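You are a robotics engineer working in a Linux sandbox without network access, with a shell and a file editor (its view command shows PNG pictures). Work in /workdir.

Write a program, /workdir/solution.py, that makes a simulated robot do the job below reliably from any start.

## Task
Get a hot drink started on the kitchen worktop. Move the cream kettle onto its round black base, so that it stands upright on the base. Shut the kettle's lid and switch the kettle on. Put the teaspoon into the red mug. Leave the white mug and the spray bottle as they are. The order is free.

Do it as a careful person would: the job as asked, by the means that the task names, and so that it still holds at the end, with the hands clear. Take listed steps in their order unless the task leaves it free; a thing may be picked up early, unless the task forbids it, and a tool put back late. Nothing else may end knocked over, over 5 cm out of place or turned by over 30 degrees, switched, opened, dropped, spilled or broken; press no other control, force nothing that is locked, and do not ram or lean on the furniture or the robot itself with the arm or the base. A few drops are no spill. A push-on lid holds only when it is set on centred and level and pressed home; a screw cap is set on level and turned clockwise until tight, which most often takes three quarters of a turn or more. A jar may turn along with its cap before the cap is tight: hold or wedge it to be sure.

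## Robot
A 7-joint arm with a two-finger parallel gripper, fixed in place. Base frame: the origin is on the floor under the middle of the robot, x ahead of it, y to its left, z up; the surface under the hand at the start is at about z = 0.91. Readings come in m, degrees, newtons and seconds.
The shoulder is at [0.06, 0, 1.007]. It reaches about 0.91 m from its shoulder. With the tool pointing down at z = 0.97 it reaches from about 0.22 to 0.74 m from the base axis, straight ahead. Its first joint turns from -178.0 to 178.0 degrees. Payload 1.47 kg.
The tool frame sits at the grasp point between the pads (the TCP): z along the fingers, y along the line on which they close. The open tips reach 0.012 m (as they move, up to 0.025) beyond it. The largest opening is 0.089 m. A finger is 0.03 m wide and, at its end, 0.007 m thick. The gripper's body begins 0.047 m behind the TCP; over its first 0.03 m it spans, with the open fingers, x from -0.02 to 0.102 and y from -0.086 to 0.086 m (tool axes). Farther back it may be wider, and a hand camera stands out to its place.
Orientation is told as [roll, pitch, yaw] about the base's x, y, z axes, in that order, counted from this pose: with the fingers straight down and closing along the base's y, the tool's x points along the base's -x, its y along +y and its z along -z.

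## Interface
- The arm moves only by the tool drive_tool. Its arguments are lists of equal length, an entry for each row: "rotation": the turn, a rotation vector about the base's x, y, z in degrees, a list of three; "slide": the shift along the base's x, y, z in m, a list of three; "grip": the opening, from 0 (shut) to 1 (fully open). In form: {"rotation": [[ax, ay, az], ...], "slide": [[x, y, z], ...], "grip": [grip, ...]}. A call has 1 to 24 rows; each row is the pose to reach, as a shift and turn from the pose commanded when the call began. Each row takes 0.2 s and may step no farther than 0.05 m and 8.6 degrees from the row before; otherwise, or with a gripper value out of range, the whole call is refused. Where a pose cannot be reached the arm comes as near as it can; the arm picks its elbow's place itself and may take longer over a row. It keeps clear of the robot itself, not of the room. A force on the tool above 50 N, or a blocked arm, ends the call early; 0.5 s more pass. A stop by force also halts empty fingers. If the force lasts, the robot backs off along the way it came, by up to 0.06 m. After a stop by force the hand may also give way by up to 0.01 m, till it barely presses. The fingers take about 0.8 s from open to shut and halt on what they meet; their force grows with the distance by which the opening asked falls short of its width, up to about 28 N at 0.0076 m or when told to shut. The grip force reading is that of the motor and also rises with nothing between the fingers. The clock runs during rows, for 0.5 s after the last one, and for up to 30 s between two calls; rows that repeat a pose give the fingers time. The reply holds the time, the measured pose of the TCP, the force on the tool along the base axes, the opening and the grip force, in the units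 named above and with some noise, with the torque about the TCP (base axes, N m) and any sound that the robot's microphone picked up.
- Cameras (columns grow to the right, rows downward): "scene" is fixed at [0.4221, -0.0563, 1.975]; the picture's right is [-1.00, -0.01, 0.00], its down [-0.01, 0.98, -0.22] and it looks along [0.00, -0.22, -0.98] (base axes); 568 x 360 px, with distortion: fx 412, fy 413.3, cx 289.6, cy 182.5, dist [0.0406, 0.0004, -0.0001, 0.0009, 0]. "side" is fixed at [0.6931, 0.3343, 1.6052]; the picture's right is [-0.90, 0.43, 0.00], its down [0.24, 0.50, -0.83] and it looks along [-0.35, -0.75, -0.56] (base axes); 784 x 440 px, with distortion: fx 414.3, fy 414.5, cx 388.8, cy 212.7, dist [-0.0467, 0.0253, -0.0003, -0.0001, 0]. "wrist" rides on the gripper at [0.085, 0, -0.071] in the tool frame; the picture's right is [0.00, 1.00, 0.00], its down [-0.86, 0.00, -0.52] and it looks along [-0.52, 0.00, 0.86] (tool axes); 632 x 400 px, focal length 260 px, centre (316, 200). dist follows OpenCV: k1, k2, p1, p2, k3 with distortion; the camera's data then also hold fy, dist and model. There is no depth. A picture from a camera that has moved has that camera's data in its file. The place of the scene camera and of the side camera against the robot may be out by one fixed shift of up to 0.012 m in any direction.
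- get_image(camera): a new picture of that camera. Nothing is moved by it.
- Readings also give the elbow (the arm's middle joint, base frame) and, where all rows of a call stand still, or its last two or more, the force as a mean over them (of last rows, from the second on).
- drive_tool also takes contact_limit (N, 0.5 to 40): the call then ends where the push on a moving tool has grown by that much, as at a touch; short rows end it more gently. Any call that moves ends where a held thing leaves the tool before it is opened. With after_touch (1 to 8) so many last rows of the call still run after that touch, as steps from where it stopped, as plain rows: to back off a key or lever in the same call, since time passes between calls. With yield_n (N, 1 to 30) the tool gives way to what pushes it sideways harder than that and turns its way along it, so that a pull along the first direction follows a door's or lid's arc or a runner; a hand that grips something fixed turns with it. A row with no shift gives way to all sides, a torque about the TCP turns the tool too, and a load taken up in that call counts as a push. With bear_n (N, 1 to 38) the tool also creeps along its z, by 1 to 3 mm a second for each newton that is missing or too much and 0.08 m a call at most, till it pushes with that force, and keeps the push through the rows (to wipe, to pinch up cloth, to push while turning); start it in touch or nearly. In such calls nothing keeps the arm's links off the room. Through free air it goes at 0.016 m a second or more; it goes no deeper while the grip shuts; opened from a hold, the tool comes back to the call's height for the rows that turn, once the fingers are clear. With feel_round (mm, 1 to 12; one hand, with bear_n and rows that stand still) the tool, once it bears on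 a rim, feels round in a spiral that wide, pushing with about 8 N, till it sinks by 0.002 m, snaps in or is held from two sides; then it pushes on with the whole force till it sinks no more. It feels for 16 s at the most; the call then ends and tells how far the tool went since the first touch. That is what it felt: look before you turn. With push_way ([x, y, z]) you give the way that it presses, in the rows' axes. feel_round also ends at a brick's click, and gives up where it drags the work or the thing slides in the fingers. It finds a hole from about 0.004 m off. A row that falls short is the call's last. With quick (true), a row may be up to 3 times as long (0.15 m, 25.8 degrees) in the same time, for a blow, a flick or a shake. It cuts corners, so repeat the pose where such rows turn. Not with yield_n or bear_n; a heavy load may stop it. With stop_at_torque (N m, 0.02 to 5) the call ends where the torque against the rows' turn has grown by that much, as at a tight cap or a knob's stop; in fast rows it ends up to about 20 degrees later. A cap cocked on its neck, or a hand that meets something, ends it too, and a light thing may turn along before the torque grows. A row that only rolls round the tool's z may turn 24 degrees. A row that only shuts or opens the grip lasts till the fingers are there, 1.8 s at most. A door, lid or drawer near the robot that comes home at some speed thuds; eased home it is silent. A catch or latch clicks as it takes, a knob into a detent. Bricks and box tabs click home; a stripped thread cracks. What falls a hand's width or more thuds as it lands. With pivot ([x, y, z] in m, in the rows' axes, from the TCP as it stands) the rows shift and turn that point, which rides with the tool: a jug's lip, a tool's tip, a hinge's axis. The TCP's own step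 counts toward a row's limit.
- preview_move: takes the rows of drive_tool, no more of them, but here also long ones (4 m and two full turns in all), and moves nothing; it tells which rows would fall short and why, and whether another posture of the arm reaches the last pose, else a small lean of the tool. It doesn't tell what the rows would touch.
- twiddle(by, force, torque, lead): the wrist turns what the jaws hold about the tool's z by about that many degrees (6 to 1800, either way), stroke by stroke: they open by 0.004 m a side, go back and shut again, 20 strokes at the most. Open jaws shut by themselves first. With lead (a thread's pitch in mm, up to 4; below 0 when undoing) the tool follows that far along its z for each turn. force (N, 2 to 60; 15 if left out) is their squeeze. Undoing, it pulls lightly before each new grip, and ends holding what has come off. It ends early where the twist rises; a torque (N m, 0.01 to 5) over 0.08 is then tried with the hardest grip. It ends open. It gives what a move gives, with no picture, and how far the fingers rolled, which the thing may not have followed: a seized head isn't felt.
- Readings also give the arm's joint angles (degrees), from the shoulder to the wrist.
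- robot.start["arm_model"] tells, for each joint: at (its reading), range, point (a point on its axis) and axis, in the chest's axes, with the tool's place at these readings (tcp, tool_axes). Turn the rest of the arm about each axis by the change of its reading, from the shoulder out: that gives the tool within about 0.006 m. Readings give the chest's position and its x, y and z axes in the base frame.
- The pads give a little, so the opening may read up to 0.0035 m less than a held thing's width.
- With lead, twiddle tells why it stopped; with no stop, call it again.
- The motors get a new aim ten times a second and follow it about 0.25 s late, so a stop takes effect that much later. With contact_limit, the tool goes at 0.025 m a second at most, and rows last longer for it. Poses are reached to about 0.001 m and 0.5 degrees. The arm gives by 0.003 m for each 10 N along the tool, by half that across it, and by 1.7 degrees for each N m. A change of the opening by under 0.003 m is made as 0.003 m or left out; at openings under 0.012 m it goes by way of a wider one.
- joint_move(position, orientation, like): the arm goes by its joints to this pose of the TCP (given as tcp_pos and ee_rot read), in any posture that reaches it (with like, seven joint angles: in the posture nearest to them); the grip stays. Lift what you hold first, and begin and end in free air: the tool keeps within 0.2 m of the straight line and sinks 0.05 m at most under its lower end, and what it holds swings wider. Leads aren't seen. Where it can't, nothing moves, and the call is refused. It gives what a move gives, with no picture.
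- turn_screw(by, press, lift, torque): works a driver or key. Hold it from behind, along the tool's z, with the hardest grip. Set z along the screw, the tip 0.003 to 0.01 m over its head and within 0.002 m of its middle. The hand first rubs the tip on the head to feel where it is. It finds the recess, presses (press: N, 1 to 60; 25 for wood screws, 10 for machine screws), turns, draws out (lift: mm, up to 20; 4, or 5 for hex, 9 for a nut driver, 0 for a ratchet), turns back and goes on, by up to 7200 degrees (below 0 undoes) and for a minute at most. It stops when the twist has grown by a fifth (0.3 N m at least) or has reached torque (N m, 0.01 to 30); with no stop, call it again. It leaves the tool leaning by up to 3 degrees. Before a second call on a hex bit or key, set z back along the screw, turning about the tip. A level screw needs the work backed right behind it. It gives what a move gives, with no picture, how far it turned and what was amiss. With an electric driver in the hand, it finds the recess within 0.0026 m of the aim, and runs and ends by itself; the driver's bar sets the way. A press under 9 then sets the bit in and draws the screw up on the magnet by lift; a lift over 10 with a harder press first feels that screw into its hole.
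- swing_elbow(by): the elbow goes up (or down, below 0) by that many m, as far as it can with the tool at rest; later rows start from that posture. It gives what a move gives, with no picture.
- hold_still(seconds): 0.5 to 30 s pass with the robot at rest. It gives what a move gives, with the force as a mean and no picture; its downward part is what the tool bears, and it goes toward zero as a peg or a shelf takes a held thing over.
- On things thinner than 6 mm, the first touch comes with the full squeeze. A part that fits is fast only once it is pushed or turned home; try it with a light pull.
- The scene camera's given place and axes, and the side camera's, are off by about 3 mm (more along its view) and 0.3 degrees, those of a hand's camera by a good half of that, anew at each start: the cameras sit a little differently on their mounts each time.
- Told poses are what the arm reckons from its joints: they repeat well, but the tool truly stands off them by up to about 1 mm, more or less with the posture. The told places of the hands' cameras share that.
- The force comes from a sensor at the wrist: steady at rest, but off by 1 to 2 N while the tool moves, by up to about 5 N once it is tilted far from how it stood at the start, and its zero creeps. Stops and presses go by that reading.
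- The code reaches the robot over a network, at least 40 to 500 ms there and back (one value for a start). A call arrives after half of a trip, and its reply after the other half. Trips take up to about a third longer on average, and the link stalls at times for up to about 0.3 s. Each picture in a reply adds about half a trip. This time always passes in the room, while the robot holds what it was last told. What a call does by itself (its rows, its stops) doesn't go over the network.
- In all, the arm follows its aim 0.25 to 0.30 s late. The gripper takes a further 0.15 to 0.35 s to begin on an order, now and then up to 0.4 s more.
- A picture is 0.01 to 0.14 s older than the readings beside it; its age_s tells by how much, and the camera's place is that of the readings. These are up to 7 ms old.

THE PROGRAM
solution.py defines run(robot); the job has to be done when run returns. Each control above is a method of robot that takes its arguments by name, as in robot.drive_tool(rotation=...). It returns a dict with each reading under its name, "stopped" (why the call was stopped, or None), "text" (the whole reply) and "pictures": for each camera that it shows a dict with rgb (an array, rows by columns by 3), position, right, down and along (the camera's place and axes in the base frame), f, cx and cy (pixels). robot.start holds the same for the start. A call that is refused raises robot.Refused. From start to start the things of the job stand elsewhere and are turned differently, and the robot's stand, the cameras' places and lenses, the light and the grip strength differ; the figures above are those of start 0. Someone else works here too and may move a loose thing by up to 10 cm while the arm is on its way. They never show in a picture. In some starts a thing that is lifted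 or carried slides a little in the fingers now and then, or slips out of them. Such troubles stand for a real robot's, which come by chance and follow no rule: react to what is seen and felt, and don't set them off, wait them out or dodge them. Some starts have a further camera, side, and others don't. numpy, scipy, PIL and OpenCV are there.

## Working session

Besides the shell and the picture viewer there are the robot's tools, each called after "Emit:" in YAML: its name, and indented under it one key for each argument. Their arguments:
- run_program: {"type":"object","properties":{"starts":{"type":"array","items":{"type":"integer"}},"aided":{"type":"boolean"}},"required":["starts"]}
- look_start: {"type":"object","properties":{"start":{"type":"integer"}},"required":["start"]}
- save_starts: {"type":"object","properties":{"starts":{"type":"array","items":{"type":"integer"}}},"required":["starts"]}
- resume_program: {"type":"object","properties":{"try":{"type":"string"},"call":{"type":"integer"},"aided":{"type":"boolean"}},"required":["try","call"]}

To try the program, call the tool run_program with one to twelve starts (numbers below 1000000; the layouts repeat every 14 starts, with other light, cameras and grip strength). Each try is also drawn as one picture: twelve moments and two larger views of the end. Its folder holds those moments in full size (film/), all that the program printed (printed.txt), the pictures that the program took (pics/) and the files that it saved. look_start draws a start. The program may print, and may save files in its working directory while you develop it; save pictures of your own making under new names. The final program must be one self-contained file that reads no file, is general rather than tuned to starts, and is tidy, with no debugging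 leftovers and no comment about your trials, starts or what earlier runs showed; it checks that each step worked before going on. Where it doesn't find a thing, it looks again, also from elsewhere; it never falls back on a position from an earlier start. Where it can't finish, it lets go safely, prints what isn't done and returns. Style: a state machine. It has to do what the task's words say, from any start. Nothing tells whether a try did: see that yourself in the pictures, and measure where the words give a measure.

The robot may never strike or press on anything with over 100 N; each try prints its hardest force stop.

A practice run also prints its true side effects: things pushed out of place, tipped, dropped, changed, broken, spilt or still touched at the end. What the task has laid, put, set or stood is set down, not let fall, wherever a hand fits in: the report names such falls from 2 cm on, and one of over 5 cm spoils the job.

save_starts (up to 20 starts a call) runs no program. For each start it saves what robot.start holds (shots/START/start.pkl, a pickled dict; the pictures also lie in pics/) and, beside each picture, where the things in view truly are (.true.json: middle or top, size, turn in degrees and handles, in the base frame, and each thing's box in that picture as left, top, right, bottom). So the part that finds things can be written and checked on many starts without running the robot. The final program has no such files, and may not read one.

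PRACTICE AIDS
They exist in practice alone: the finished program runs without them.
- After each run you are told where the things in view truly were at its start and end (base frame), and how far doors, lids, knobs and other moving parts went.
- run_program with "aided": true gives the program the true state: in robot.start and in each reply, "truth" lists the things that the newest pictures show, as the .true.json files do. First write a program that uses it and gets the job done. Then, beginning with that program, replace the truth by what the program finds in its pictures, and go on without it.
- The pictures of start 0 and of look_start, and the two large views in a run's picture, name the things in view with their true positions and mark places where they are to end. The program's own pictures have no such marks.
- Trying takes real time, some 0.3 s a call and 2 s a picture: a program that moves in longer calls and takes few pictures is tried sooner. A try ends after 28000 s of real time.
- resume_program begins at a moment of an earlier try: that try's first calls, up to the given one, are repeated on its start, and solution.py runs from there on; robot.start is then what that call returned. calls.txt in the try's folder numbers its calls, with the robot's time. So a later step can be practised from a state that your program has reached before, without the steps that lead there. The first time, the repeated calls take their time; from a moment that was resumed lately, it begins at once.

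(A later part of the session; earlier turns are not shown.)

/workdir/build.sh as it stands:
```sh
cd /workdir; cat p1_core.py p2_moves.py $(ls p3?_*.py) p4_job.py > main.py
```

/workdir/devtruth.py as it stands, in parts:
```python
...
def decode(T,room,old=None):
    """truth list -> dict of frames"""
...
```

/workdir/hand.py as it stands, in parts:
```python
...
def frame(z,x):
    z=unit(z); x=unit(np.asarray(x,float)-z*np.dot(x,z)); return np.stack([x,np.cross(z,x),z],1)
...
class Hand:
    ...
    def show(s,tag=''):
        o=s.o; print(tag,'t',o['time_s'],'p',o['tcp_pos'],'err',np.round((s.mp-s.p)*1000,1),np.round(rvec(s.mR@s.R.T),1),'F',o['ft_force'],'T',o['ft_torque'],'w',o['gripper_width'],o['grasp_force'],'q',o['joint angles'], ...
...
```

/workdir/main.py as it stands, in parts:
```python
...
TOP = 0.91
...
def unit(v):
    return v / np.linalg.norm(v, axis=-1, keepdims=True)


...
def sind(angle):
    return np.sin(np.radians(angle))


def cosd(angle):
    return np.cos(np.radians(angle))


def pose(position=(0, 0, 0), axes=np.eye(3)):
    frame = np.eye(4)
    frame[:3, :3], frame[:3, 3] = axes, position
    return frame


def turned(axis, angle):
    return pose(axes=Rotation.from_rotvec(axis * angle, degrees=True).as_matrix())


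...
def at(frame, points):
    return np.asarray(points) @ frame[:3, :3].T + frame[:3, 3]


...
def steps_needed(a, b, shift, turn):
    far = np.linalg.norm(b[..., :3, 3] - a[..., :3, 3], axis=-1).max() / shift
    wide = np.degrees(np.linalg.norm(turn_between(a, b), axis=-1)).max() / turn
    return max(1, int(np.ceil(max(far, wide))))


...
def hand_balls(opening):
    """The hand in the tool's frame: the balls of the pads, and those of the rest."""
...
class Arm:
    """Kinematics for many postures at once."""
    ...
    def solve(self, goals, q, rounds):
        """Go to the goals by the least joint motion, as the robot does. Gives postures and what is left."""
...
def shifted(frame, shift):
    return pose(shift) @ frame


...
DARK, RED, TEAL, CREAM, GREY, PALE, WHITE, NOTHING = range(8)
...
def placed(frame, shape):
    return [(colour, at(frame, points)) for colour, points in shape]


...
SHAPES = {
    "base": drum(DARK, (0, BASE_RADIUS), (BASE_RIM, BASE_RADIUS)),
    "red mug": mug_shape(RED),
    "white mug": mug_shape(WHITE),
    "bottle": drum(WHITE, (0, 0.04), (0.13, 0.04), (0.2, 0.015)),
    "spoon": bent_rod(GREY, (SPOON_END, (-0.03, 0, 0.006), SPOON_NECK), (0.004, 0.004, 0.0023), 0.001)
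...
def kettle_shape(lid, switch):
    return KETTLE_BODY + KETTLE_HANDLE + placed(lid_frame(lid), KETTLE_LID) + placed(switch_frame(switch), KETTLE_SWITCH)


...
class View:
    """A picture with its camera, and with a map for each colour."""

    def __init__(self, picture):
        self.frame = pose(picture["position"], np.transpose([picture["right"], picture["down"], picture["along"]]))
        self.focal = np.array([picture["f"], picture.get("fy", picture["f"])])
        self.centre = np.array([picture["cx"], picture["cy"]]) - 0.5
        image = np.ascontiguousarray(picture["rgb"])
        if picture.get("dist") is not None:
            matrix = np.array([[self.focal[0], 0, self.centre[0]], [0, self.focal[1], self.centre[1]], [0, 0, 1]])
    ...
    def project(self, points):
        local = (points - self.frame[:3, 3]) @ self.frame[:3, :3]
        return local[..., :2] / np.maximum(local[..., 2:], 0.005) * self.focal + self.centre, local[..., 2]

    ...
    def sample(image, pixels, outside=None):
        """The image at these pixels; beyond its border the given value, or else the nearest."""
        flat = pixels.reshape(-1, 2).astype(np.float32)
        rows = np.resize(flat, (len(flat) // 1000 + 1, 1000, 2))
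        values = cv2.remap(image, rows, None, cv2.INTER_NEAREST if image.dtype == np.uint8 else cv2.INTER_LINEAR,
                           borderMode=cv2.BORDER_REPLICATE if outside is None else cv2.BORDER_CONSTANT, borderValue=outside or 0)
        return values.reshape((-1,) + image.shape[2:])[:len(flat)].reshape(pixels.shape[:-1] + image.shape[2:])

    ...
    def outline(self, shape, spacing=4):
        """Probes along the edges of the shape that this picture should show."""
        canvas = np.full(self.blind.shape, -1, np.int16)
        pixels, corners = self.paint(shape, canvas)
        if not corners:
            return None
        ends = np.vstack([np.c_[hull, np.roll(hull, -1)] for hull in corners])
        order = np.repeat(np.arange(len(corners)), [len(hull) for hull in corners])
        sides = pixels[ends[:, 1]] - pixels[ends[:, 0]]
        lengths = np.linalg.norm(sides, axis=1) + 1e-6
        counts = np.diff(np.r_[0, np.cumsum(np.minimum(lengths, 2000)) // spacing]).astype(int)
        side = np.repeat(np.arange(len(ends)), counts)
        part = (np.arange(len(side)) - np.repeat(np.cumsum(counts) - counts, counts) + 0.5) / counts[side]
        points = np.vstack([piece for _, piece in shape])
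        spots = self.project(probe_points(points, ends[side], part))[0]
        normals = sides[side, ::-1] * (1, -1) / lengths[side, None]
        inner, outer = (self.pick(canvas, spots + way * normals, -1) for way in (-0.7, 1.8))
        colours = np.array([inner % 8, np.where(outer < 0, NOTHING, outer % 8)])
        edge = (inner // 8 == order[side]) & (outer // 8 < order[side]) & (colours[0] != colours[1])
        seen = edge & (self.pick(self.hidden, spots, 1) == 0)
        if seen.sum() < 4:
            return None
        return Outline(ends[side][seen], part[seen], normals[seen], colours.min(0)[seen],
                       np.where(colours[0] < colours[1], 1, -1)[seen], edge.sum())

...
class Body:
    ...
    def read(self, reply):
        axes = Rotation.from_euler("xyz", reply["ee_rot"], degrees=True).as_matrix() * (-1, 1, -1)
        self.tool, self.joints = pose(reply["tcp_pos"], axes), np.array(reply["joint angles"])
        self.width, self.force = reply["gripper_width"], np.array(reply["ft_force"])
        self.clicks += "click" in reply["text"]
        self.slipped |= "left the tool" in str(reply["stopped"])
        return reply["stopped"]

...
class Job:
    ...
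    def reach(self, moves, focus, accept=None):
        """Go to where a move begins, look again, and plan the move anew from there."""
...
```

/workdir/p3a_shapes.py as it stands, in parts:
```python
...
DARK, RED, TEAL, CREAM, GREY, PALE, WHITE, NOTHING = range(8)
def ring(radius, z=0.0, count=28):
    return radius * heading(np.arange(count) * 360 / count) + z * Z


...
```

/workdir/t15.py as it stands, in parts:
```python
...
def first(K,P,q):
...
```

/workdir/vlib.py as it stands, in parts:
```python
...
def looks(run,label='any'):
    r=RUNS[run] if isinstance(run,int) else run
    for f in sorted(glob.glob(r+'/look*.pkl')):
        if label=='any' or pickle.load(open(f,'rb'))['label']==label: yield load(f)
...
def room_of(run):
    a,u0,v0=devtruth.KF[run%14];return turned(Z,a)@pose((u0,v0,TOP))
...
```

View /workdir/v/a.png

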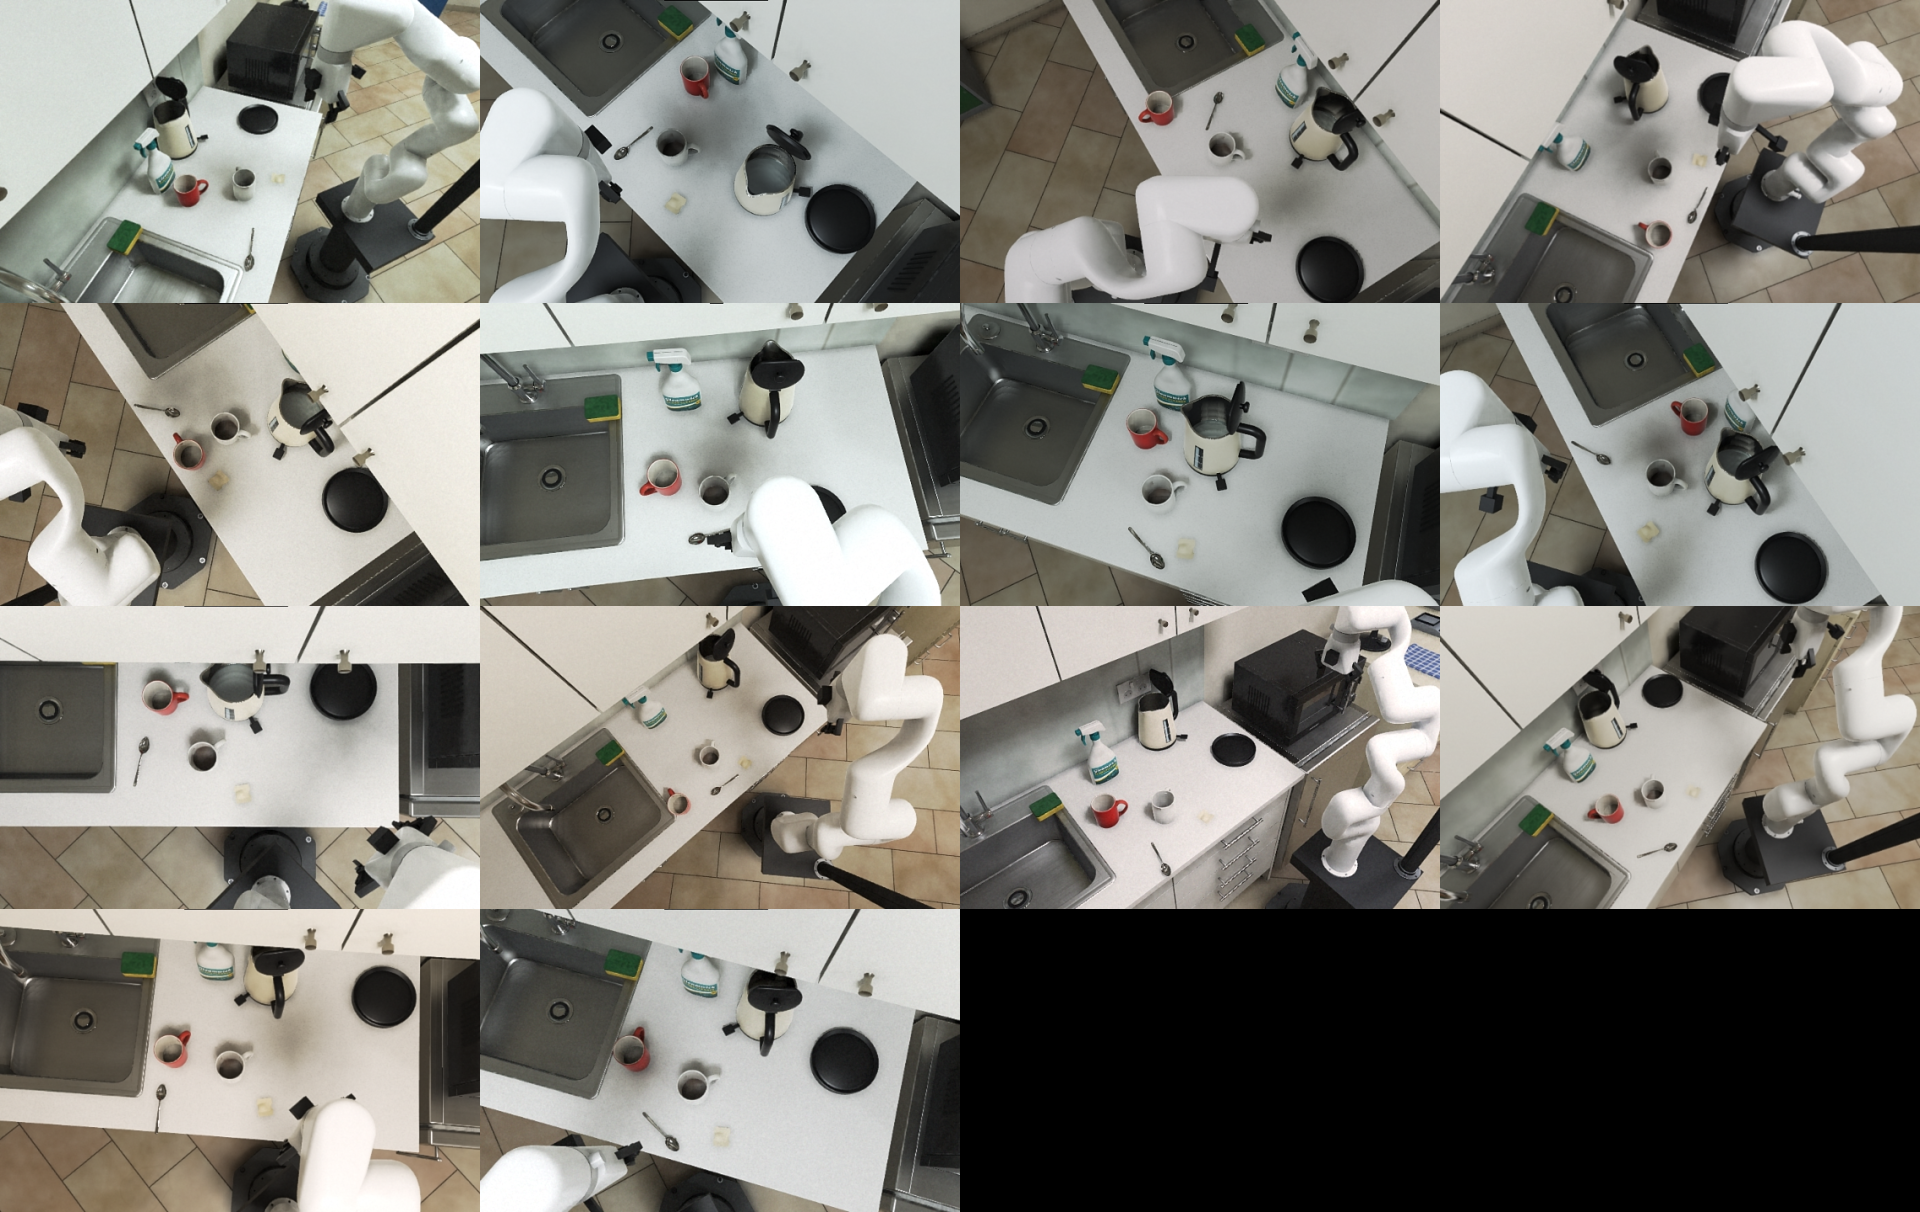

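```bash
cd /workdir
grep -B2 MOVED runs/02[0-2]*/printed.txt | cut -c1-120 | head -80; sh build.sh; cat > s2.py <<'E'
from vlib import *
for r in (3,9):
  room=room_of(r)
  for d in looks(r):
    out=[]
    for n,p in d['pictures'].items():
        v=View(p);pts=at(room,[(x,y,0) for x in np.arange(.02,.55,.02) for y in np.arange(.02,.75,.02)])
        px,dep=v.project(pts);ok=(dep>.02)&(px>0).all(1)&(px<v.image.shape[1::-1]).all(1)
        c=v.sample(v.image,px[ok]) if ok.sum() else np.zeros((1,3));l=c.sum(1);k=(l>=np.percentile(l,55))&(l<=np.percentile(l,85))
        out.append('%s %4d %s mean %3d'%(n[:2],ok.sum(),np.median(c[k],0).round().astype(int),v.image.mean()))
    print(r,d['label'],*out,sep=' | ')
E
OMP_NUM_THREADS=1 python s2.py
```

```text
runs/020_start1/printed.txt-lift kettle
runs/020_start1/printed.txt-carry kettle
runs/020_start1/printed.txt:   MOVED kettle 0.372
--
runs/020_start1/printed.txt-take spoon
runs/020_start1/printed.txt-put spoon
runs/020_start1/printed.txt:   MOVED spoon 0.297
--
runs/020_start2/printed.txt-lift kettle
runs/020_start2/printed.txt-carry kettle
runs/020_start2/printed.txt:   MOVED kettle 0.213
--
runs/020_start2/printed.txt-take spoon
runs/020_start2/printed.txt-put spoon
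runs/020_start2/printed.txt:   MOVED spoon 0.272
--
runs/021_start3/printed.txt-lift kettle
runs/021_start3/printed.txt-carry kettle
runs/021_start3/printed.txt:   MOVED kettle 0.396
--
runs/021_start3/printed.txt-take spoon
runs/021_start3/printed.txt-put spoon
runs/021_start3/printed.txt:   MOVED spoon 0.114
--
runs/021_start4/printed.txt-lift kettle
runs/021_start4/printed.txt-carry kettle
runs/021_start4/printed.txt:   MOVED kettle 0.29
--
runs/021_start4/printed.txt-take spoon
runs/021_start4/printed.txt-put spoon
runs/021_start4/printed.txt:   MOVED spoon 0.17
--
runs/021_start5/printed.txt-lift kettle
runs/021_start5/printed.txt-carry kettle
runs/021_start5/printed.txt:   MOVED kettle 0.284
--
runs/021_start5/printed.txt-recover
runs/021_start5/printed.txt-survey
runs/021_start5/printed.txt:   MOVED spoon 0.078
--
runs/021_start5/printed.txt-take spoon
runs/021_start5/printed.txt-put spoon
runs/021_start5/printed.txt:   MOVED spoon 0.083
--
runs/021_start6/printed.txt-lift kettle
runs/021_start6/printed.txt-carry kettle
runs/021_start6/printed.txt:   MOVED kettle 0.363
--
runs/021_start6/printed.txt-take spoon
runs/021_start6/printed.txt-put spoon
runs/021_start6/printed.txt:   MOVED spoon 0.197
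--
runs/021_start7/printed.txt-lift kettle
runs/021_start7/printed.txt-carry kettle
runs/021_start7/printed.txt:   MOVED kettle 0.348
--
runs/021_start7/printed.txt-take spoon
runs/021_start7/printed.txt-put spoon
runs/021_start7/printed.txt:   MOVED spoon 0.326
--
runs/021_start8/printed.txt-lift kettle
runs/021_start8/printed.txt-carry kettle
runs/021_start8/printed.txt:   MOVED kettle 0.281
--
runs/021_start8/printed.txt-take spoon
runs/021_start8/printed.txt-put spoon
runs/021_start8/printed.txt:   MOVED spoon 0.326
--
runs/022_start10/printed.txt-lift kettle
runs/022_start10/printed.txt-carry kettle
runs/022_start10/printed.txt:   MOVED kettle 0.352
--
runs/022_start10/printed.txt-take spoon
runs/022_start10/printed.txt-put spoon
runs/022_start10/printed.txt:   MOVED spoon 0.195
--
runs/022_start11/printed.txt-lift kettle
runs/022_start11/printed.txt-carry kettle
runs/022_start11/printed.txt:   MOVED kettle 0.013
runs/022_start11/printed.txt:   MOVED kettle 0.299
3 | start | sc  966 [174 173 170] mean 120 | wr  978 [203 205 200] mean 125 | si  999 [183 186 182] mean 119
3 | None | sc  966 [174 173 170] mean 120 | wr  951 [211 214 208] mean 132 | si  999 [183 186 182] mean 119
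3 | None | sc  966 [175 173 170] mean 126 | wr  803 [195 198 193] mean 119 | si  999 [185 188 184] mean 119
3 | None | sc  966 [170 169 166] mean 120 | wr  999 [209 211 206] mean 121 | si  999 [182 186 181] mean 118
3 | None | sc  966 [175 174 172] mean 122 | wr  852 [198 201 196] mean 118 | si  999 [186 189 185] mean 119
3 | None | sc  966 [174 172 169] mean 119 | wr  950 [228 231 225] mean 144 | si  999 [184 187 183] mean 119
3 | None | sc  966 [177 176 174] mean 122 | wr  999 [214 217 212] mean 122 | si  999 [187 190 186] mean 118
3 | None | sc  966 [178 176 174] mean 113 | wr  999 [198 201 196] mean 111 | si  999 [188 191 187] mean 120
3 | None | sc  966 [176 175 172] mean 114 | wr  966 [189 192 186] mean 109 | si  999 [184 187 183] mean 119
3 | None | sc  966 [175 173 170] mean 115 | wr  649 [186 189 184] mean 110 | si  999 [185 188 184] mean 119
3 | None | sc  966 [173 172 169] mean 116 | wr  891 [197 199 194] mean 127 | si  999 [184 187 183] mean 119
3 | None | sc  966 [168 167 163] mean 122 | wr  999 [216 219 213] mean 128 | si  999 [180 184 180] mean 119
3 | None | sc  966 [175 173 171] mean 113 | wr  997 [194 197 192] mean 107 | si  999 [185 188 184] mean 119
3 | None | sc  966 [176 174 172] mean 123 | wr  999 [204 207 202] mean 119 | si  999 [185 188 185] mean 119
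3 | None | sc  966 [178 177 175] mean 118 | wr  585 [206 209 204] mean 131 | si  999 [182 185 181] mean 120
3 | None | sc  966 [176 174 172] mean 114 | wr  808 [205 207 202] mean 117 | si  999 [184 188 184] mean 121
3 | kettle | sc  966 [178 176 175] mean 119 | wr  445 [224 227 221] mean 117 | si  999 [183 187 183] mean 121
3 | kettle | sc  966 [178 176 174] mean 118 | wr  358 [205 207 203] mean 104 | si  999 [183 186 182] mean 121
3 | kettle | sc  966 [176 175 173] mean 118 | wr  233 [201 204 198] mean 105 | si  999 [183 187 183] mean 122
3 | kettle | sc  966 [176 174 172] mean 117 | wr  461 [198 201 194] mean 115 | si  999 [183 186 182] mean 121
3 | base | sc  966 [177 175 173] mean 116 | wr  339 [200 202 197] mean 116 | si  999 [182 186 182] mean 121
3 | base | sc  966 [172 171 168] mean 116 | wr  249 [131 128 107] mean  79 | si  999 [182 186 182] mean 123
3 | kettle | sc  966 [175 173 171] mean 115 | wr  917 [214 218 212] mean 124 | si  999 [184 187 183] mean 123
3 | spoon | sc  966 [172 171 168] mean 119 | wr  374 [220 223 217] mean 135 | si  999 [182 185 182] mean 120
3 | red mug | sc  966 [175 174 172] mean 122 | wr  725 [210 213 208] mean 127 | si  999 [186 189 186] mean 122
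3 | red mug | sc  966 [173 172 170] mean 123 | wr  997 [207 210 204] mean 130 | si  999 [182 186 182] mean 120
3 | kettle | sc  966 [175 173 171] mean 115 | wr  776 [203 204 187] mean 151 | si  999 [185 188 185] mean 123
3 | kettle | sc  966 [176 175 172] mean 116 | wr  994 [216 219 213] mean 112 | si  999 [186 190 186] mean 123
9 | start | sc  999 [224 222 218] mean 150 | wr  999 [194 197 196] mean 112 | si  999 [201 202 187] mean 125
9 | None | sc  999 [225 223 218] mean 151 | wr  978 [200 204 203] mean 125 | si  999 [201 203 188] mean 124
9 | None | sc  999 [225 222 218] mean 148 | wr  999 [200 205 203] mean 117 | si  999 [202 203 188] mean 122
9 | kettle | sc  999 [227 225 221] mean 154 | wr  356 [185 190 189] mean  98 | si  999 [201 203 188] mean 123
9 | kettle | sc  999 [228 226 221] mean 154 | wr  478 [175 179 179] mean  97 | si  999 [201 203 188] mean 124
9 | kettle | sc  999 [229 226 222] mean 156 | wr  604 [195 199 199] mean 119 | si  999 [202 203 189] mean 124
9 | kettle | sc  999 [228 225 221] mean 151 | wr  647 [171 175 171] mean 111 | si  999 [202 203 188] mean 125
9 | base | sc  999 [228 225 221] mean 154 | wr  487 [118 122 114] mean 107 | si  999 [202 203 188] mean 125
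9 | base | sc  999 [223 221 217] mean 159 | wr  251 [101 100  87] mean  67 | si  999 [202 203 189] mean 128
9 | kettle | sc  999 [228 225 221] mean 154 | wr  365 [197 201 200] mean 126 | si  999 [203 204 189] mean 128
9 | spoon | sc  999 [227 225 220] mean 157 | wr  621 [165 169 166] mean 112 | si  999 [202 204 189] mean 125
9 | red mug | sc  999 [229 227 222] mean 162 | wr  234 [209 214 214] mean 124 | si  999 [203 205 190] mean 127
9 | red mug | sc  999 [228 226 222] mean 158 | wr  422 [198 203 201] mean 144 | si  999 [204 206 191] mean 127
9 | kettle | sc  999 [225 223 219] mean 154 | wr  241 [181 184 174] mean 123 | si  999 [203 204 189] mean 128
9 | kettle | sc  999 [225 223 219] mean 155 | wr  398 [199 202 200] mean 129 | si  999 [204 206 191] mean 128
```

```bash
cd /workdir && cat > p3b_view.py <<'E'


# ---------------------------------------------------------------- pictures

# Points on a shape's edges, with the way out of the edge's first colour and the size of a pixel there.
Probes = namedtuple("Probes", "points normals colours pixel whole")


class View:
    """A picture with its camera, and with a map for each colour."""

    def __init__(self, name, picture, tints):
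        self.name = name
        self.told = self.frame = pose(picture["position"], np.transpose([picture["right"], picture["down"], picture["along"]]))
        self.lens = np.array([[picture["f"], 0, picture["cx"] - 0.5], [0, picture.get("fy", picture["f"]), picture["cy"] - 0.5], [0, 0, 1]])
        image = np.ascontiguousarray(picture["rgb"])
        if picture.get("dist") is not None:
            image = cv2.undistort(image, self.lens, np.array(picture["dist"], float))
        self.image = cv2.GaussianBlur(image.astype(np.float32), (0, 0), 0.6)
        self.size = np.array(image.shape[1::-1])
        self.plain = self.colour_maps(tints)
        self.backdrop = self.hidden = self.maps = None

    def colour_maps(self, tints):
        """The bright parts of a kitchen are mostly white. They give the exposure and, over all pictures, the camera's tint."""
        pixels = self.image[::4, ::4].reshape(-1, 3)
        bright = pixels[np.argsort(pixels.max(1))[int(0.7 * len(pixels)):int(0.95 * len(pixels))]]
        tints.append(np.median(bright / bright.mean(1, keepdims=True), 0))
        r, g, b = np.moveaxis(self.image / np.float32(np.median(tints, 0) * bright.mean()), -1, 0)
        value = (r + g + b) / 3
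        light = np.log(value + 0.08)
        dark = np.clip((0.55 - value) / 0.33, 0, 1)
        red = np.clip(((r - np.maximum(g, b)) / (value + 0.08) - 0.2) / 0.4, 0, 1)
        teal = np.clip(((np.minimum(g, b) - r) / (value + 0.15) - 0.1) / 0.25, 0, 1)
        cream = np.clip(((np.minimum(r, g) - b) / (value + 0.1) - 0.02) / 0.09, 0, 1)
        return np.stack([dark * (1 - red), red, teal, cream, -light / 0.25, light / 0.35, light / 0.12])

    def rays(self, points):
        return (points - self.frame[:3, 3]) @ self.frame[:3, :3] @ self.lens.T

    def project(self, points):
        rays = self.rays(points)
        return rays[..., :2] / np.maximum(rays[..., 2:], 0.005), rays[..., 2]

    def paint(self, shape, canvas):
        """Paint each piece's colour and turn, the far ones first. Gives the corners of each as it is seen."""
        points = np.vstack([piece for _, piece in shape])
        pixels, depths = self.project(points)
        pixels = np.clip(pixels, -30000, 30000).astype(np.float32)
        starts = np.cumsum([0] + [len(piece) for _, piece in shape])
        distances = np.linalg.norm(np.add.reduceat(points, starts[:-1]) / np.diff(starts)[:, None] - self.frame[:3, 3], axis=1)
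        corners = []
        for k in np.argsort(-distances):
            ahead = starts[k] + np.flatnonzero(depths[starts[k]:starts[k + 1]] > 0.01)
            if len(ahead) > 2:
                hull = ahead[cv2.convexHull(pixels[ahead], returnPoints=False)[:, 0]]
                cv2.fillConvexPoly(canvas, np.round(pixels[hull] * 8).astype(np.int32), int(shape[k][0] + 8 * len(corners)), shift=3)
                corners.append(points[hull])
        return corners

    def painted(self, shape):
        canvas = np.full(self.size[::-1], -1, np.int16)
        if shape:
            self.paint(shape, canvas)
        return canvas

    def surround(self, hidden, behind):
        """Set what hides the thing that is sought, and what shows behind it."""
        self.backdrop = self.painted(behind) % 8 - 8
        self.hidden = cv2.dilate(np.uint8(hidden), np.ones((5, 5), np.uint8)) > 0
        self.hidden[[0, 1, -2, -1]] = self.hidden[:, [0, 1, -2, -1]] = True
        self.maps = self.plain + np.where(self.hidden, np.float32(np.nan), np.float32(0))

    def pick(self, image, points):
        x, y = np.clip(np.round(self.project(points)[0]), 0, self.size - 1).astype(int).T
        return image[y, x]

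    def outline(self, shape, most):
        """Probes along the edges of the shape that this picture should show."""
        canvas = self.backdrop.copy()
        corners = self.paint(shape, canvas)
        if not corners:
            return None
        turn = np.repeat(np.arange(len(corners)), [len(hull) for hull in corners])
        begins, ends = np.vstack(corners), np.vstack([np.roll(hull, -1, 0) for hull in corners])
        sights = begins - self.frame[:3, 3]
        normals = np.cross(ends - begins, sights)
        lengths = np.linalg.norm(normals, axis=1) / np.linalg.norm(sights, axis=1)
        along = np.r_[0, np.cumsum(lengths)]
        marks = (np.arange(4 * most) + 0.5) * along[-1] / (4 * most)
        side = np.searchsorted(along, marks) - 1
        points = begins[side] + (ends - begins)[side] * ((marks - along[side]) / lengths[side])[:, None]
        normals, turn = unit(normals[side]), turn[side]
        pixel = self.project(points)[1] / self.lens[0, 0]
        inner, outer = (self.pick(canvas, points + way * pixel[:, None] * normals) for way in (-0.7, 1.8))
        edge = (inner // 8 == turn) & (outer // 8 < turn) & (inner % 8 != outer % 8)
        beyond = self.pick(self.hidden, points)
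        whole = (edge | (beyond & (inner // 8 != turn) & (np.arange(len(turn)) % 2 == 0))).sum()
        seen = np.flatnonzero(edge & ~beyond)
        if len(seen) < 4:
            return None
        every = int(np.ceil(len(seen) / most))
        seen = seen[::every]
        inner, outer = inner[seen] % 8, outer[seen] % 8
        return Probes(points[seen], normals[seen] * np.where(inner < outer, 1, -1)[:, None], np.minimum(inner, outer), pixel[seen], whole / every)

    def contrasts(self, probes, shifts, reach):
        """How much of its colour each probe has on the inner side and not on the outer, when it is shifted.

        The shifts are given for each probe or for all. Where a side is hidden, the result is not a number.
        """
        shifts = (shifts @ self.frame[:3, :3] @ self.lens.T).astype(np.float32)
        sides = []
        for way in (-1, 1):
            rays = self.rays(probes.points + way * reach[:, None] * probes.normals).astype(np.float32)
            x, y, depth = (rays[:, None, k] + shifts[..., k] for k in range(3))
            depth = np.maximum(depth, 0.005)
            y = np.clip(y / depth, 0, int(self.size[1]) - 1) + np.float32(probes.colours * self.size[1])[:, None]
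            sides.append(cv2.remap(self.maps.reshape(-1, self.size[0]), x / depth, y, cv2.INTER_LINEAR, borderMode=cv2.BORDER_REPLICATE))
        steps = sides[0] - sides[1]
        return np.where(probes.colours[:, None] == WHITE, np.abs(steps), np.maximum(steps, 0))

    def edges(self, probes, width):
        """Seek each probe's edge along its normal. Gives how far off it is, and how clear."""
        places = np.arange(-6, 7)
        step = width / 6
        steps = np.nan_to_num(self.contrasts(probes, places[:, None] * (step[:, None] * probes.normals)[:, None],
                                             np.maximum(step, 1.3 * probes.pixel)))
        peak = np.argmax(np.tanh(steps)[:, 1:-1] * (1 - 0.008 * places[1:-1] ** 2), 1) + 1
        before, best, after = np.take_along_axis(steps, peak[:, None] + (-1, 0, 1), 1).T
        offset = places[peak] + np.clip((after - before) / (2 * np.maximum(2 * best - before - after, 1e-3)), -1, 1)
        return offset * step, np.clip(2 * best - 0.2, 0, 1)
E
cat > vlib.py <<'E'
import pickle,numpy as np,glob,cv2,time
RUNS={int(r.split('start')[1]):r for r in sorted(glob.glob('/workdir/runs/02[0-2]_*'))}
def load(f):
    d=pickle.load(open(f,'rb'))
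    for p in d['pictures'].values(): p['rgb']=cv2.imdecode(p['rgb'],1)[...,::-1].copy()
    d['file']=f;return d
def looks(run,label='any'):
    r=RUNS[run] if isinstance(run,int) else run
    for f in sorted(glob.glob(r+'/look*.pkl')):
        if label=='any' or pickle.load(open(f,'rb'))['label']==label: yield load(f)
def sheet(ims,cols,w,out='/workdir/v/a.png',h=None):
    h=h or int(w*400/632);ims=[cv2.resize(np.ascontiguousarray(i),(w,h),interpolation=cv2.INTER_AREA) for i in ims];ims=[i if i.ndim==3 else np.dstack([i]*3) for i in ims];ims+=[0*ims[0]]*(-len(ims)%cols)
    cv2.imwrite(out,np.vstack([np.hstack(ims[k:k+cols]) for k in range(0,len(ims),cols)])[...,::-1])
import main as M, devtruth
from main import *
def room_of(run):
    a,u0,v0=devtruth.KF[run%14];return turned(Z,a)@pose((u0,v0,TOP))
def truth_of(d,run):
    return devtruth.decode(d['truth'],room_of(run))
def shape_of(n,T): return placed(T[n],kettle_shape(T.get('lid',0),T.get('switch',0)) if n=='kettle' else SHAPES[n])
COL=[(255,0,255),(0,255,0),(255,128,0),(0,128,255),(255,0,0),(255,255,0),(0,255,255)]
def bare(d,n,tints=None):
    v=View(n,d['pictures'][n],[] if tints is None else tints);v.surround(np.zeros(v.size[::-1],bool),[]);return v
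def draw(v,shapes,gain=1.5,scale=2,crop=False,most=200,gamma=.8,dot=1):
    im=cv2.resize(np.uint8(255*np.clip(v.image/255*gain,0,1)**gamma),None,fx=scale,fy=scale,interpolation=cv2.INTER_CUBIC);P=[]
    for s in shapes:
        o=v.outline(s,most)
        if o is None: continue
        px=(v.project(o.points)[0]+.5)*scale-.5;P.append(px)
        for p,c in zip(px,o.colours): cv2.circle(im,tuple(np.round(p).astype(int).tolist()),dot,COL[c],-1)
    if crop and P:
        P=np.vstack(P);c=(P.min(0)+P.max(0))/2;h=int(np.ptp(P,axis=0).max()*1.25)
        im=cv2.getRectSubPix(im,(h,h),tuple(c.tolist()))
    return im
E
sh build.sh; cat > s3.py <<'E'
from vlib import *
import sys
name=sys.argv[1];lo,hi=float(sys.argv[2]),float(sys.argv[3]);N=int(sys.argv[4]);ims=[]
rng=np.random.default_rng(int(sys.argv[5]) if len(sys.argv)>5 else 0)
for r in rng.permutation(14)+1:
    r=int(r);got=0
    ds=list(looks(r));
    for k in rng.permutation(len(ds)):
        d=ds[k];T=truth_of(d,r)
        if name not in T or d['label']=='base': continue
        v=bare(d,'wrist');s=shape_of(name,T);px,dep=v.project(np.vstack([p for _,p in s]))
        dist=np.linalg.norm(T[name][:3,3]-v.frame[:3,3])
        if not lo<dist<hi or (dep<.02).any() or ((px<0)|(px>v.size)).any(1).mean()>.02: continue
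        ims.append(draw(v,[s],1.25,4,True,120,.7,2));break
    if len(ims)>=N: break
sheet(ims,4,450,h=450)
E
OMP_NUM_THREADS=1 python s3.py kettle .2 .5 12
```

```text
(no output)
```

View /workdir/v/a.png

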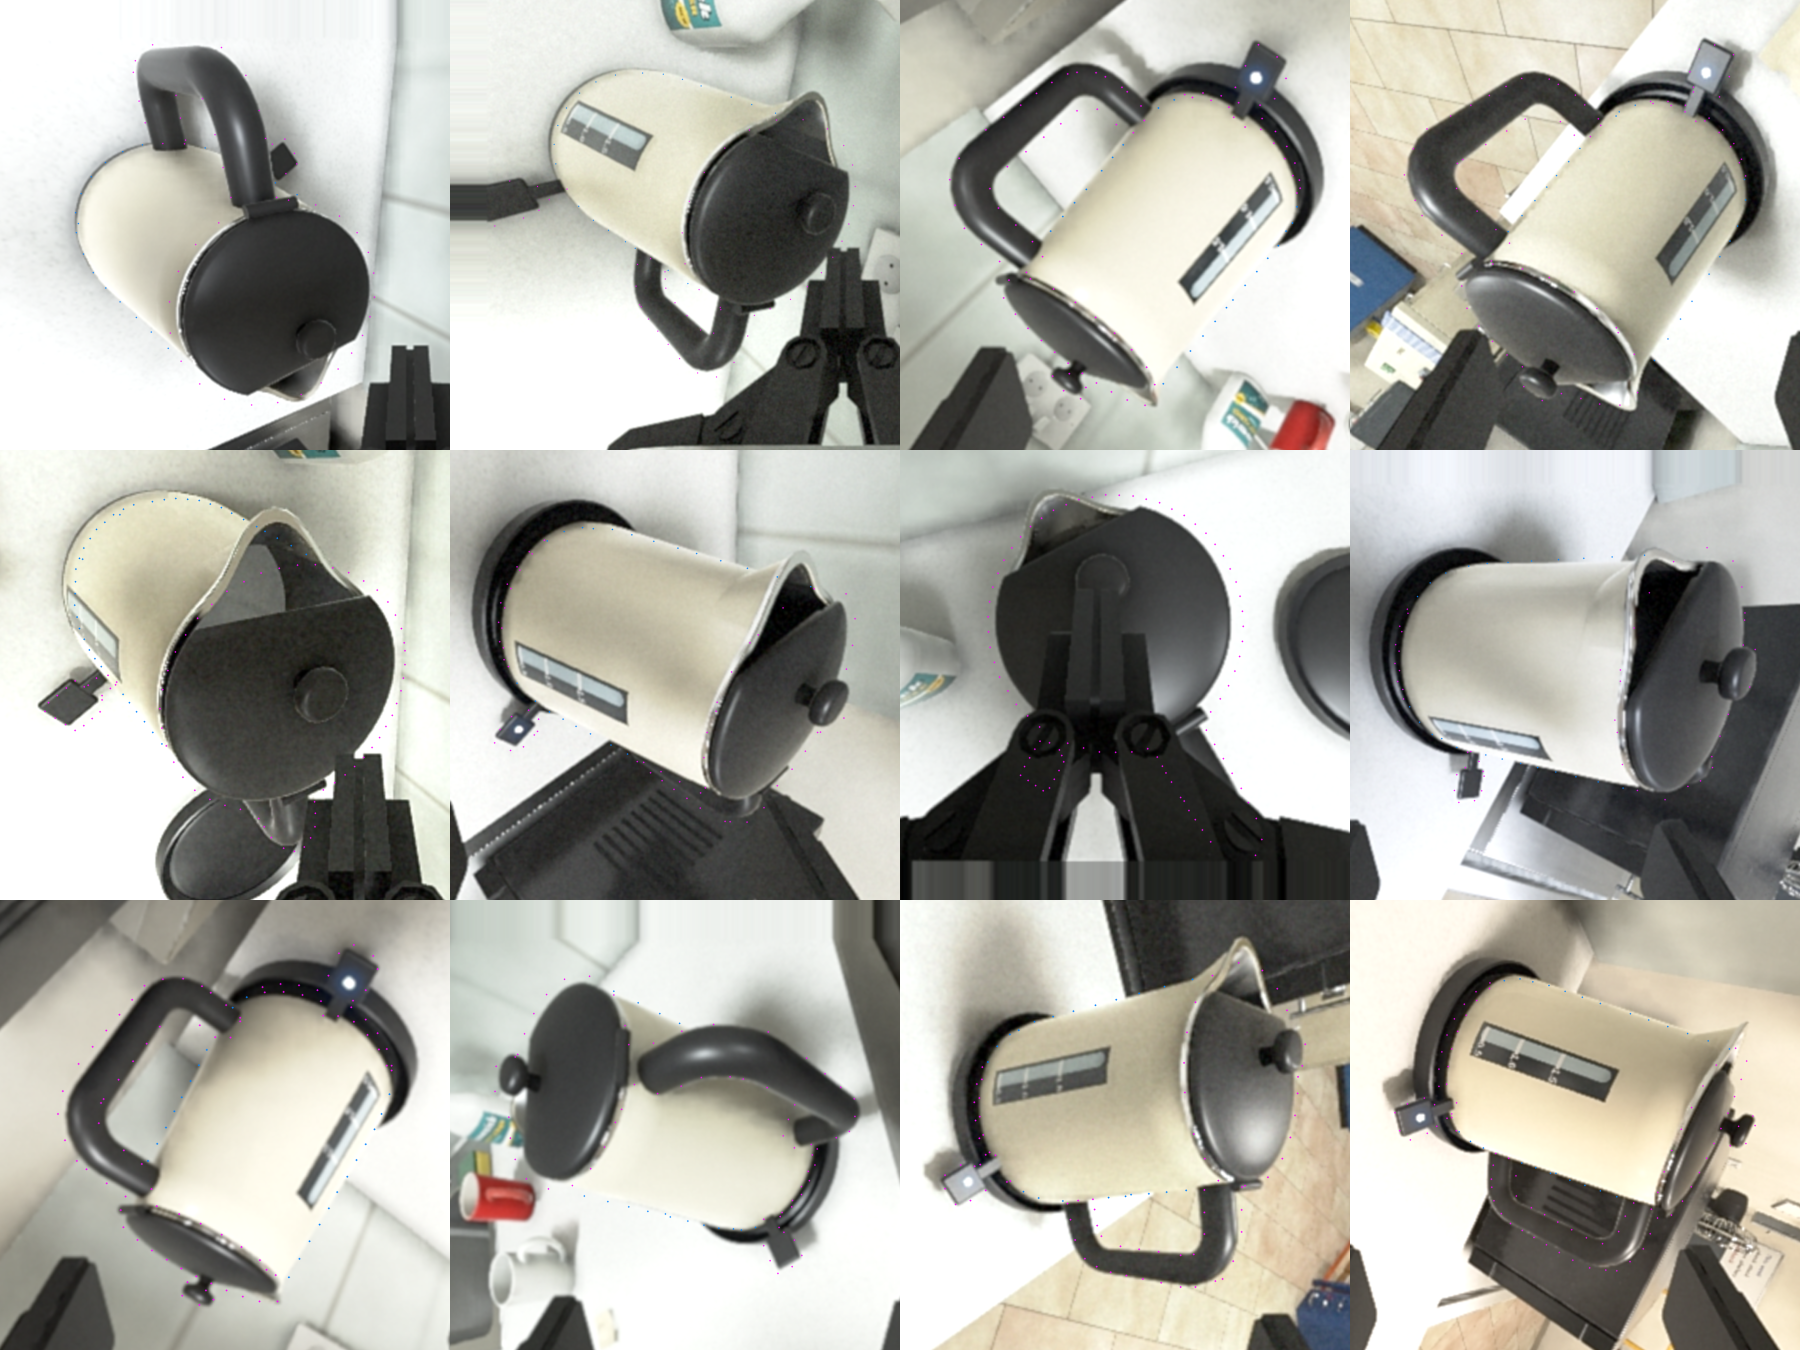

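```bash
cd /workdir && cat > p3c_fit.py <<'E'


# ---------------------------------------------------------------- fitting shapes to pictures

def spread(level, up, tilt, yaw):
    """The covariance of a frame's small errors: shifts along its own axes, and turns about them."""
    return np.diag(np.r_[level, level, up, np.radians([tilt, tilt, yaw])] ** 2)


def motion_rates(frame, probes):
    """How fast each probe moves along its normal with each small error of the frame that it rides on."""
    normals = probes.normals @ frame[:3, :3]
    return np.c_[normals, np.cross((probes.points - frame[:3, 3]) @ frame[:3, :3], normals)]


class Belief:
    """A frame for each thing, a correction for each camera, and one covariance for the errors of them all."""

    def __init__(self, names):
        self.parts = {name: slice(6 * k, 6 * k + 6) for k, name in enumerate(names)}
        self.frames, self.doubt = {}, np.zeros((6 * len(names),) * 2)

    def with_frame(self, name, frame, doubt):
        other, part = copy.deepcopy(self), self.parts[name]
        other.frames[name] = frame
        other.doubt[part] = other.doubt[:, part] = 0
        other.doubt[part, part] = doubt
        return other

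    def loosen(self, name, doubt):
        self.doubt[self.parts[name], self.parts[name]] += doubt

    def corrected(self, errors, doubt):
        other = copy.copy(self)
        other.doubt = doubt
        other.frames = {name: frame @ pose(errors[self.parts[name]][:3], cv2.Rodrigues(errors[self.parts[name]][3:])[0])
                        for name, frame in self.frames.items()}
        return other

    def aim(self, views):
        for view in views:
            view.frame = view.told @ self.frames[view.name]

    def fit(self, name, shape, rough, views):
        """Pull one thing, and the cameras with it, onto the edges in the views. rough: how far its shape may be out.

        Gives the new belief, and for each view how much of the outline is in sight and how well that agrees.
        """
        errors, now = np.zeros(len(self.doubt)), self
        for narrowing in (2.5, 1.8, 1.1, 0.6, 0.2, 0, 0):
            now.aim(views)
            sure, pull, findings = np.zeros_like(self.doubt), np.zeros_like(errors), {}
            for view in views:
                probes = view.outline(placed(now.frames[name], shape), 150)
                if probes is None:
                    continue
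                rates = np.zeros((len(probes.points), len(errors)))
                rates[:, self.parts[name]] = motion_rates(now.frames[name], probes)
                rates[:, self.parts[view.name]] = -motion_rates(view.frame, probes)
                noise = 0.8 * probes.pixel + rough
                width = narrowing * np.sqrt(((rates @ self.doubt) * rates).sum(1)) + 3.2 * noise
                offsets, clear = view.edges(probes, width)
                agrees = clear / (1 + (offsets / (0.5 * width)) ** 2) ** 2
                # Neighbouring probes err together, so a whole outline counts as only so many measurements.
                weights = agrees / noise ** 2 * 16 / probes.whole
                sure += rates.T @ (weights[:, None] * rates)
                pull += rates.T @ (weights * (offsets + rates @ errors))
                findings[view.name] = (len(offsets) / probes.whole, agrees.mean())
            doubt = np.linalg.solve(np.eye(len(errors)) + self.doubt @ sure, self.doubt)
            errors = doubt @ pull
            now = self.corrected(errors, (doubt + doubt.T) / 2)
        return now, findings


def search(shape, starts, radius, step, views, keep):
    """Shift the shape about each of the start frames. Gives the best few of the frames where it meets its edges."""
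    line = np.arange(-radius, radius + step / 2, step)
    shifts = np.stack(np.meshgrid(line, line, [0]), -1).reshape(-1, 3)
    peaks = []
    for start in starts:
        score = np.zeros(len(shifts))
        for view in views:
            probes = view.outline(placed(start, shape), 60)
            if probes is not None:
                steps = view.contrasts(probes, shifts, np.maximum(0.7 * step, 1.5 * probes.pixel))
                score += np.nansum(np.minimum(steps, 0.8) - 0.2, 0) / probes.whole
        peaks.append((score.max(), shifted(start, shifts[score.argmax()])))
    best = []
    for score, frame in sorted(peaks, key=lambda peak: -peak[0]):
        if score > 0 and all(steps_needed(frame, other, 3 * step, 40) > 1 for other in best):
            best.append(frame)
        if len(best) == keep:
            break
    return best
E
python - <<'E'
import re
s=open('/workdir/p3a_shapes.py').read()
s+='''

def robot_shape(arm, joints, width):
    """A piece for each of the robot's balls."""
    ball = np.vstack([ring(cosd(up), sind(up), 8) for up in (-50, 0, 50)] + [Z, -Z])
    balls = np.concatenate(arm.balls(joints[None], *hand_balls(width)), 1)[0]
    return [(DARK, centre + 1.15 * radius * ball) for centre, radius in zip(balls[:, :3], balls[:, 3])]
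'''
open('/workdir/p3a_shapes.py','w').write(s)
E
sh build.sh; cat > s4.py <<'E'
from vlib import *
ims=[]
for r,ks in ((9,(1,3,4,6,8,10,11)),(4,(5,))):
  ds=list(looks(r));arm=Arm(ds[0]['extra']['start'])
  for k in ks:
    d=ds[k]
    for n in (['wrist','scene','side'] if k in(1,5) else ['wrist']):
        v=bare(d,n);s=robot_shape(arm,d['joints'],d['width'])
        if n=='wrist': s=[p for p in s if np.linalg.norm(p[1].mean(0)-v.frame[:3,3])>.055]
        m=v.painted(s)>=0;im=np.uint8(v.image);im[m]=im[m]//2+(127,0,0);ims.append(im)
sheet(ims,4,470)
E
OMP_NUM_THREADS=1 python s4.py
```

```text
(no output)
```

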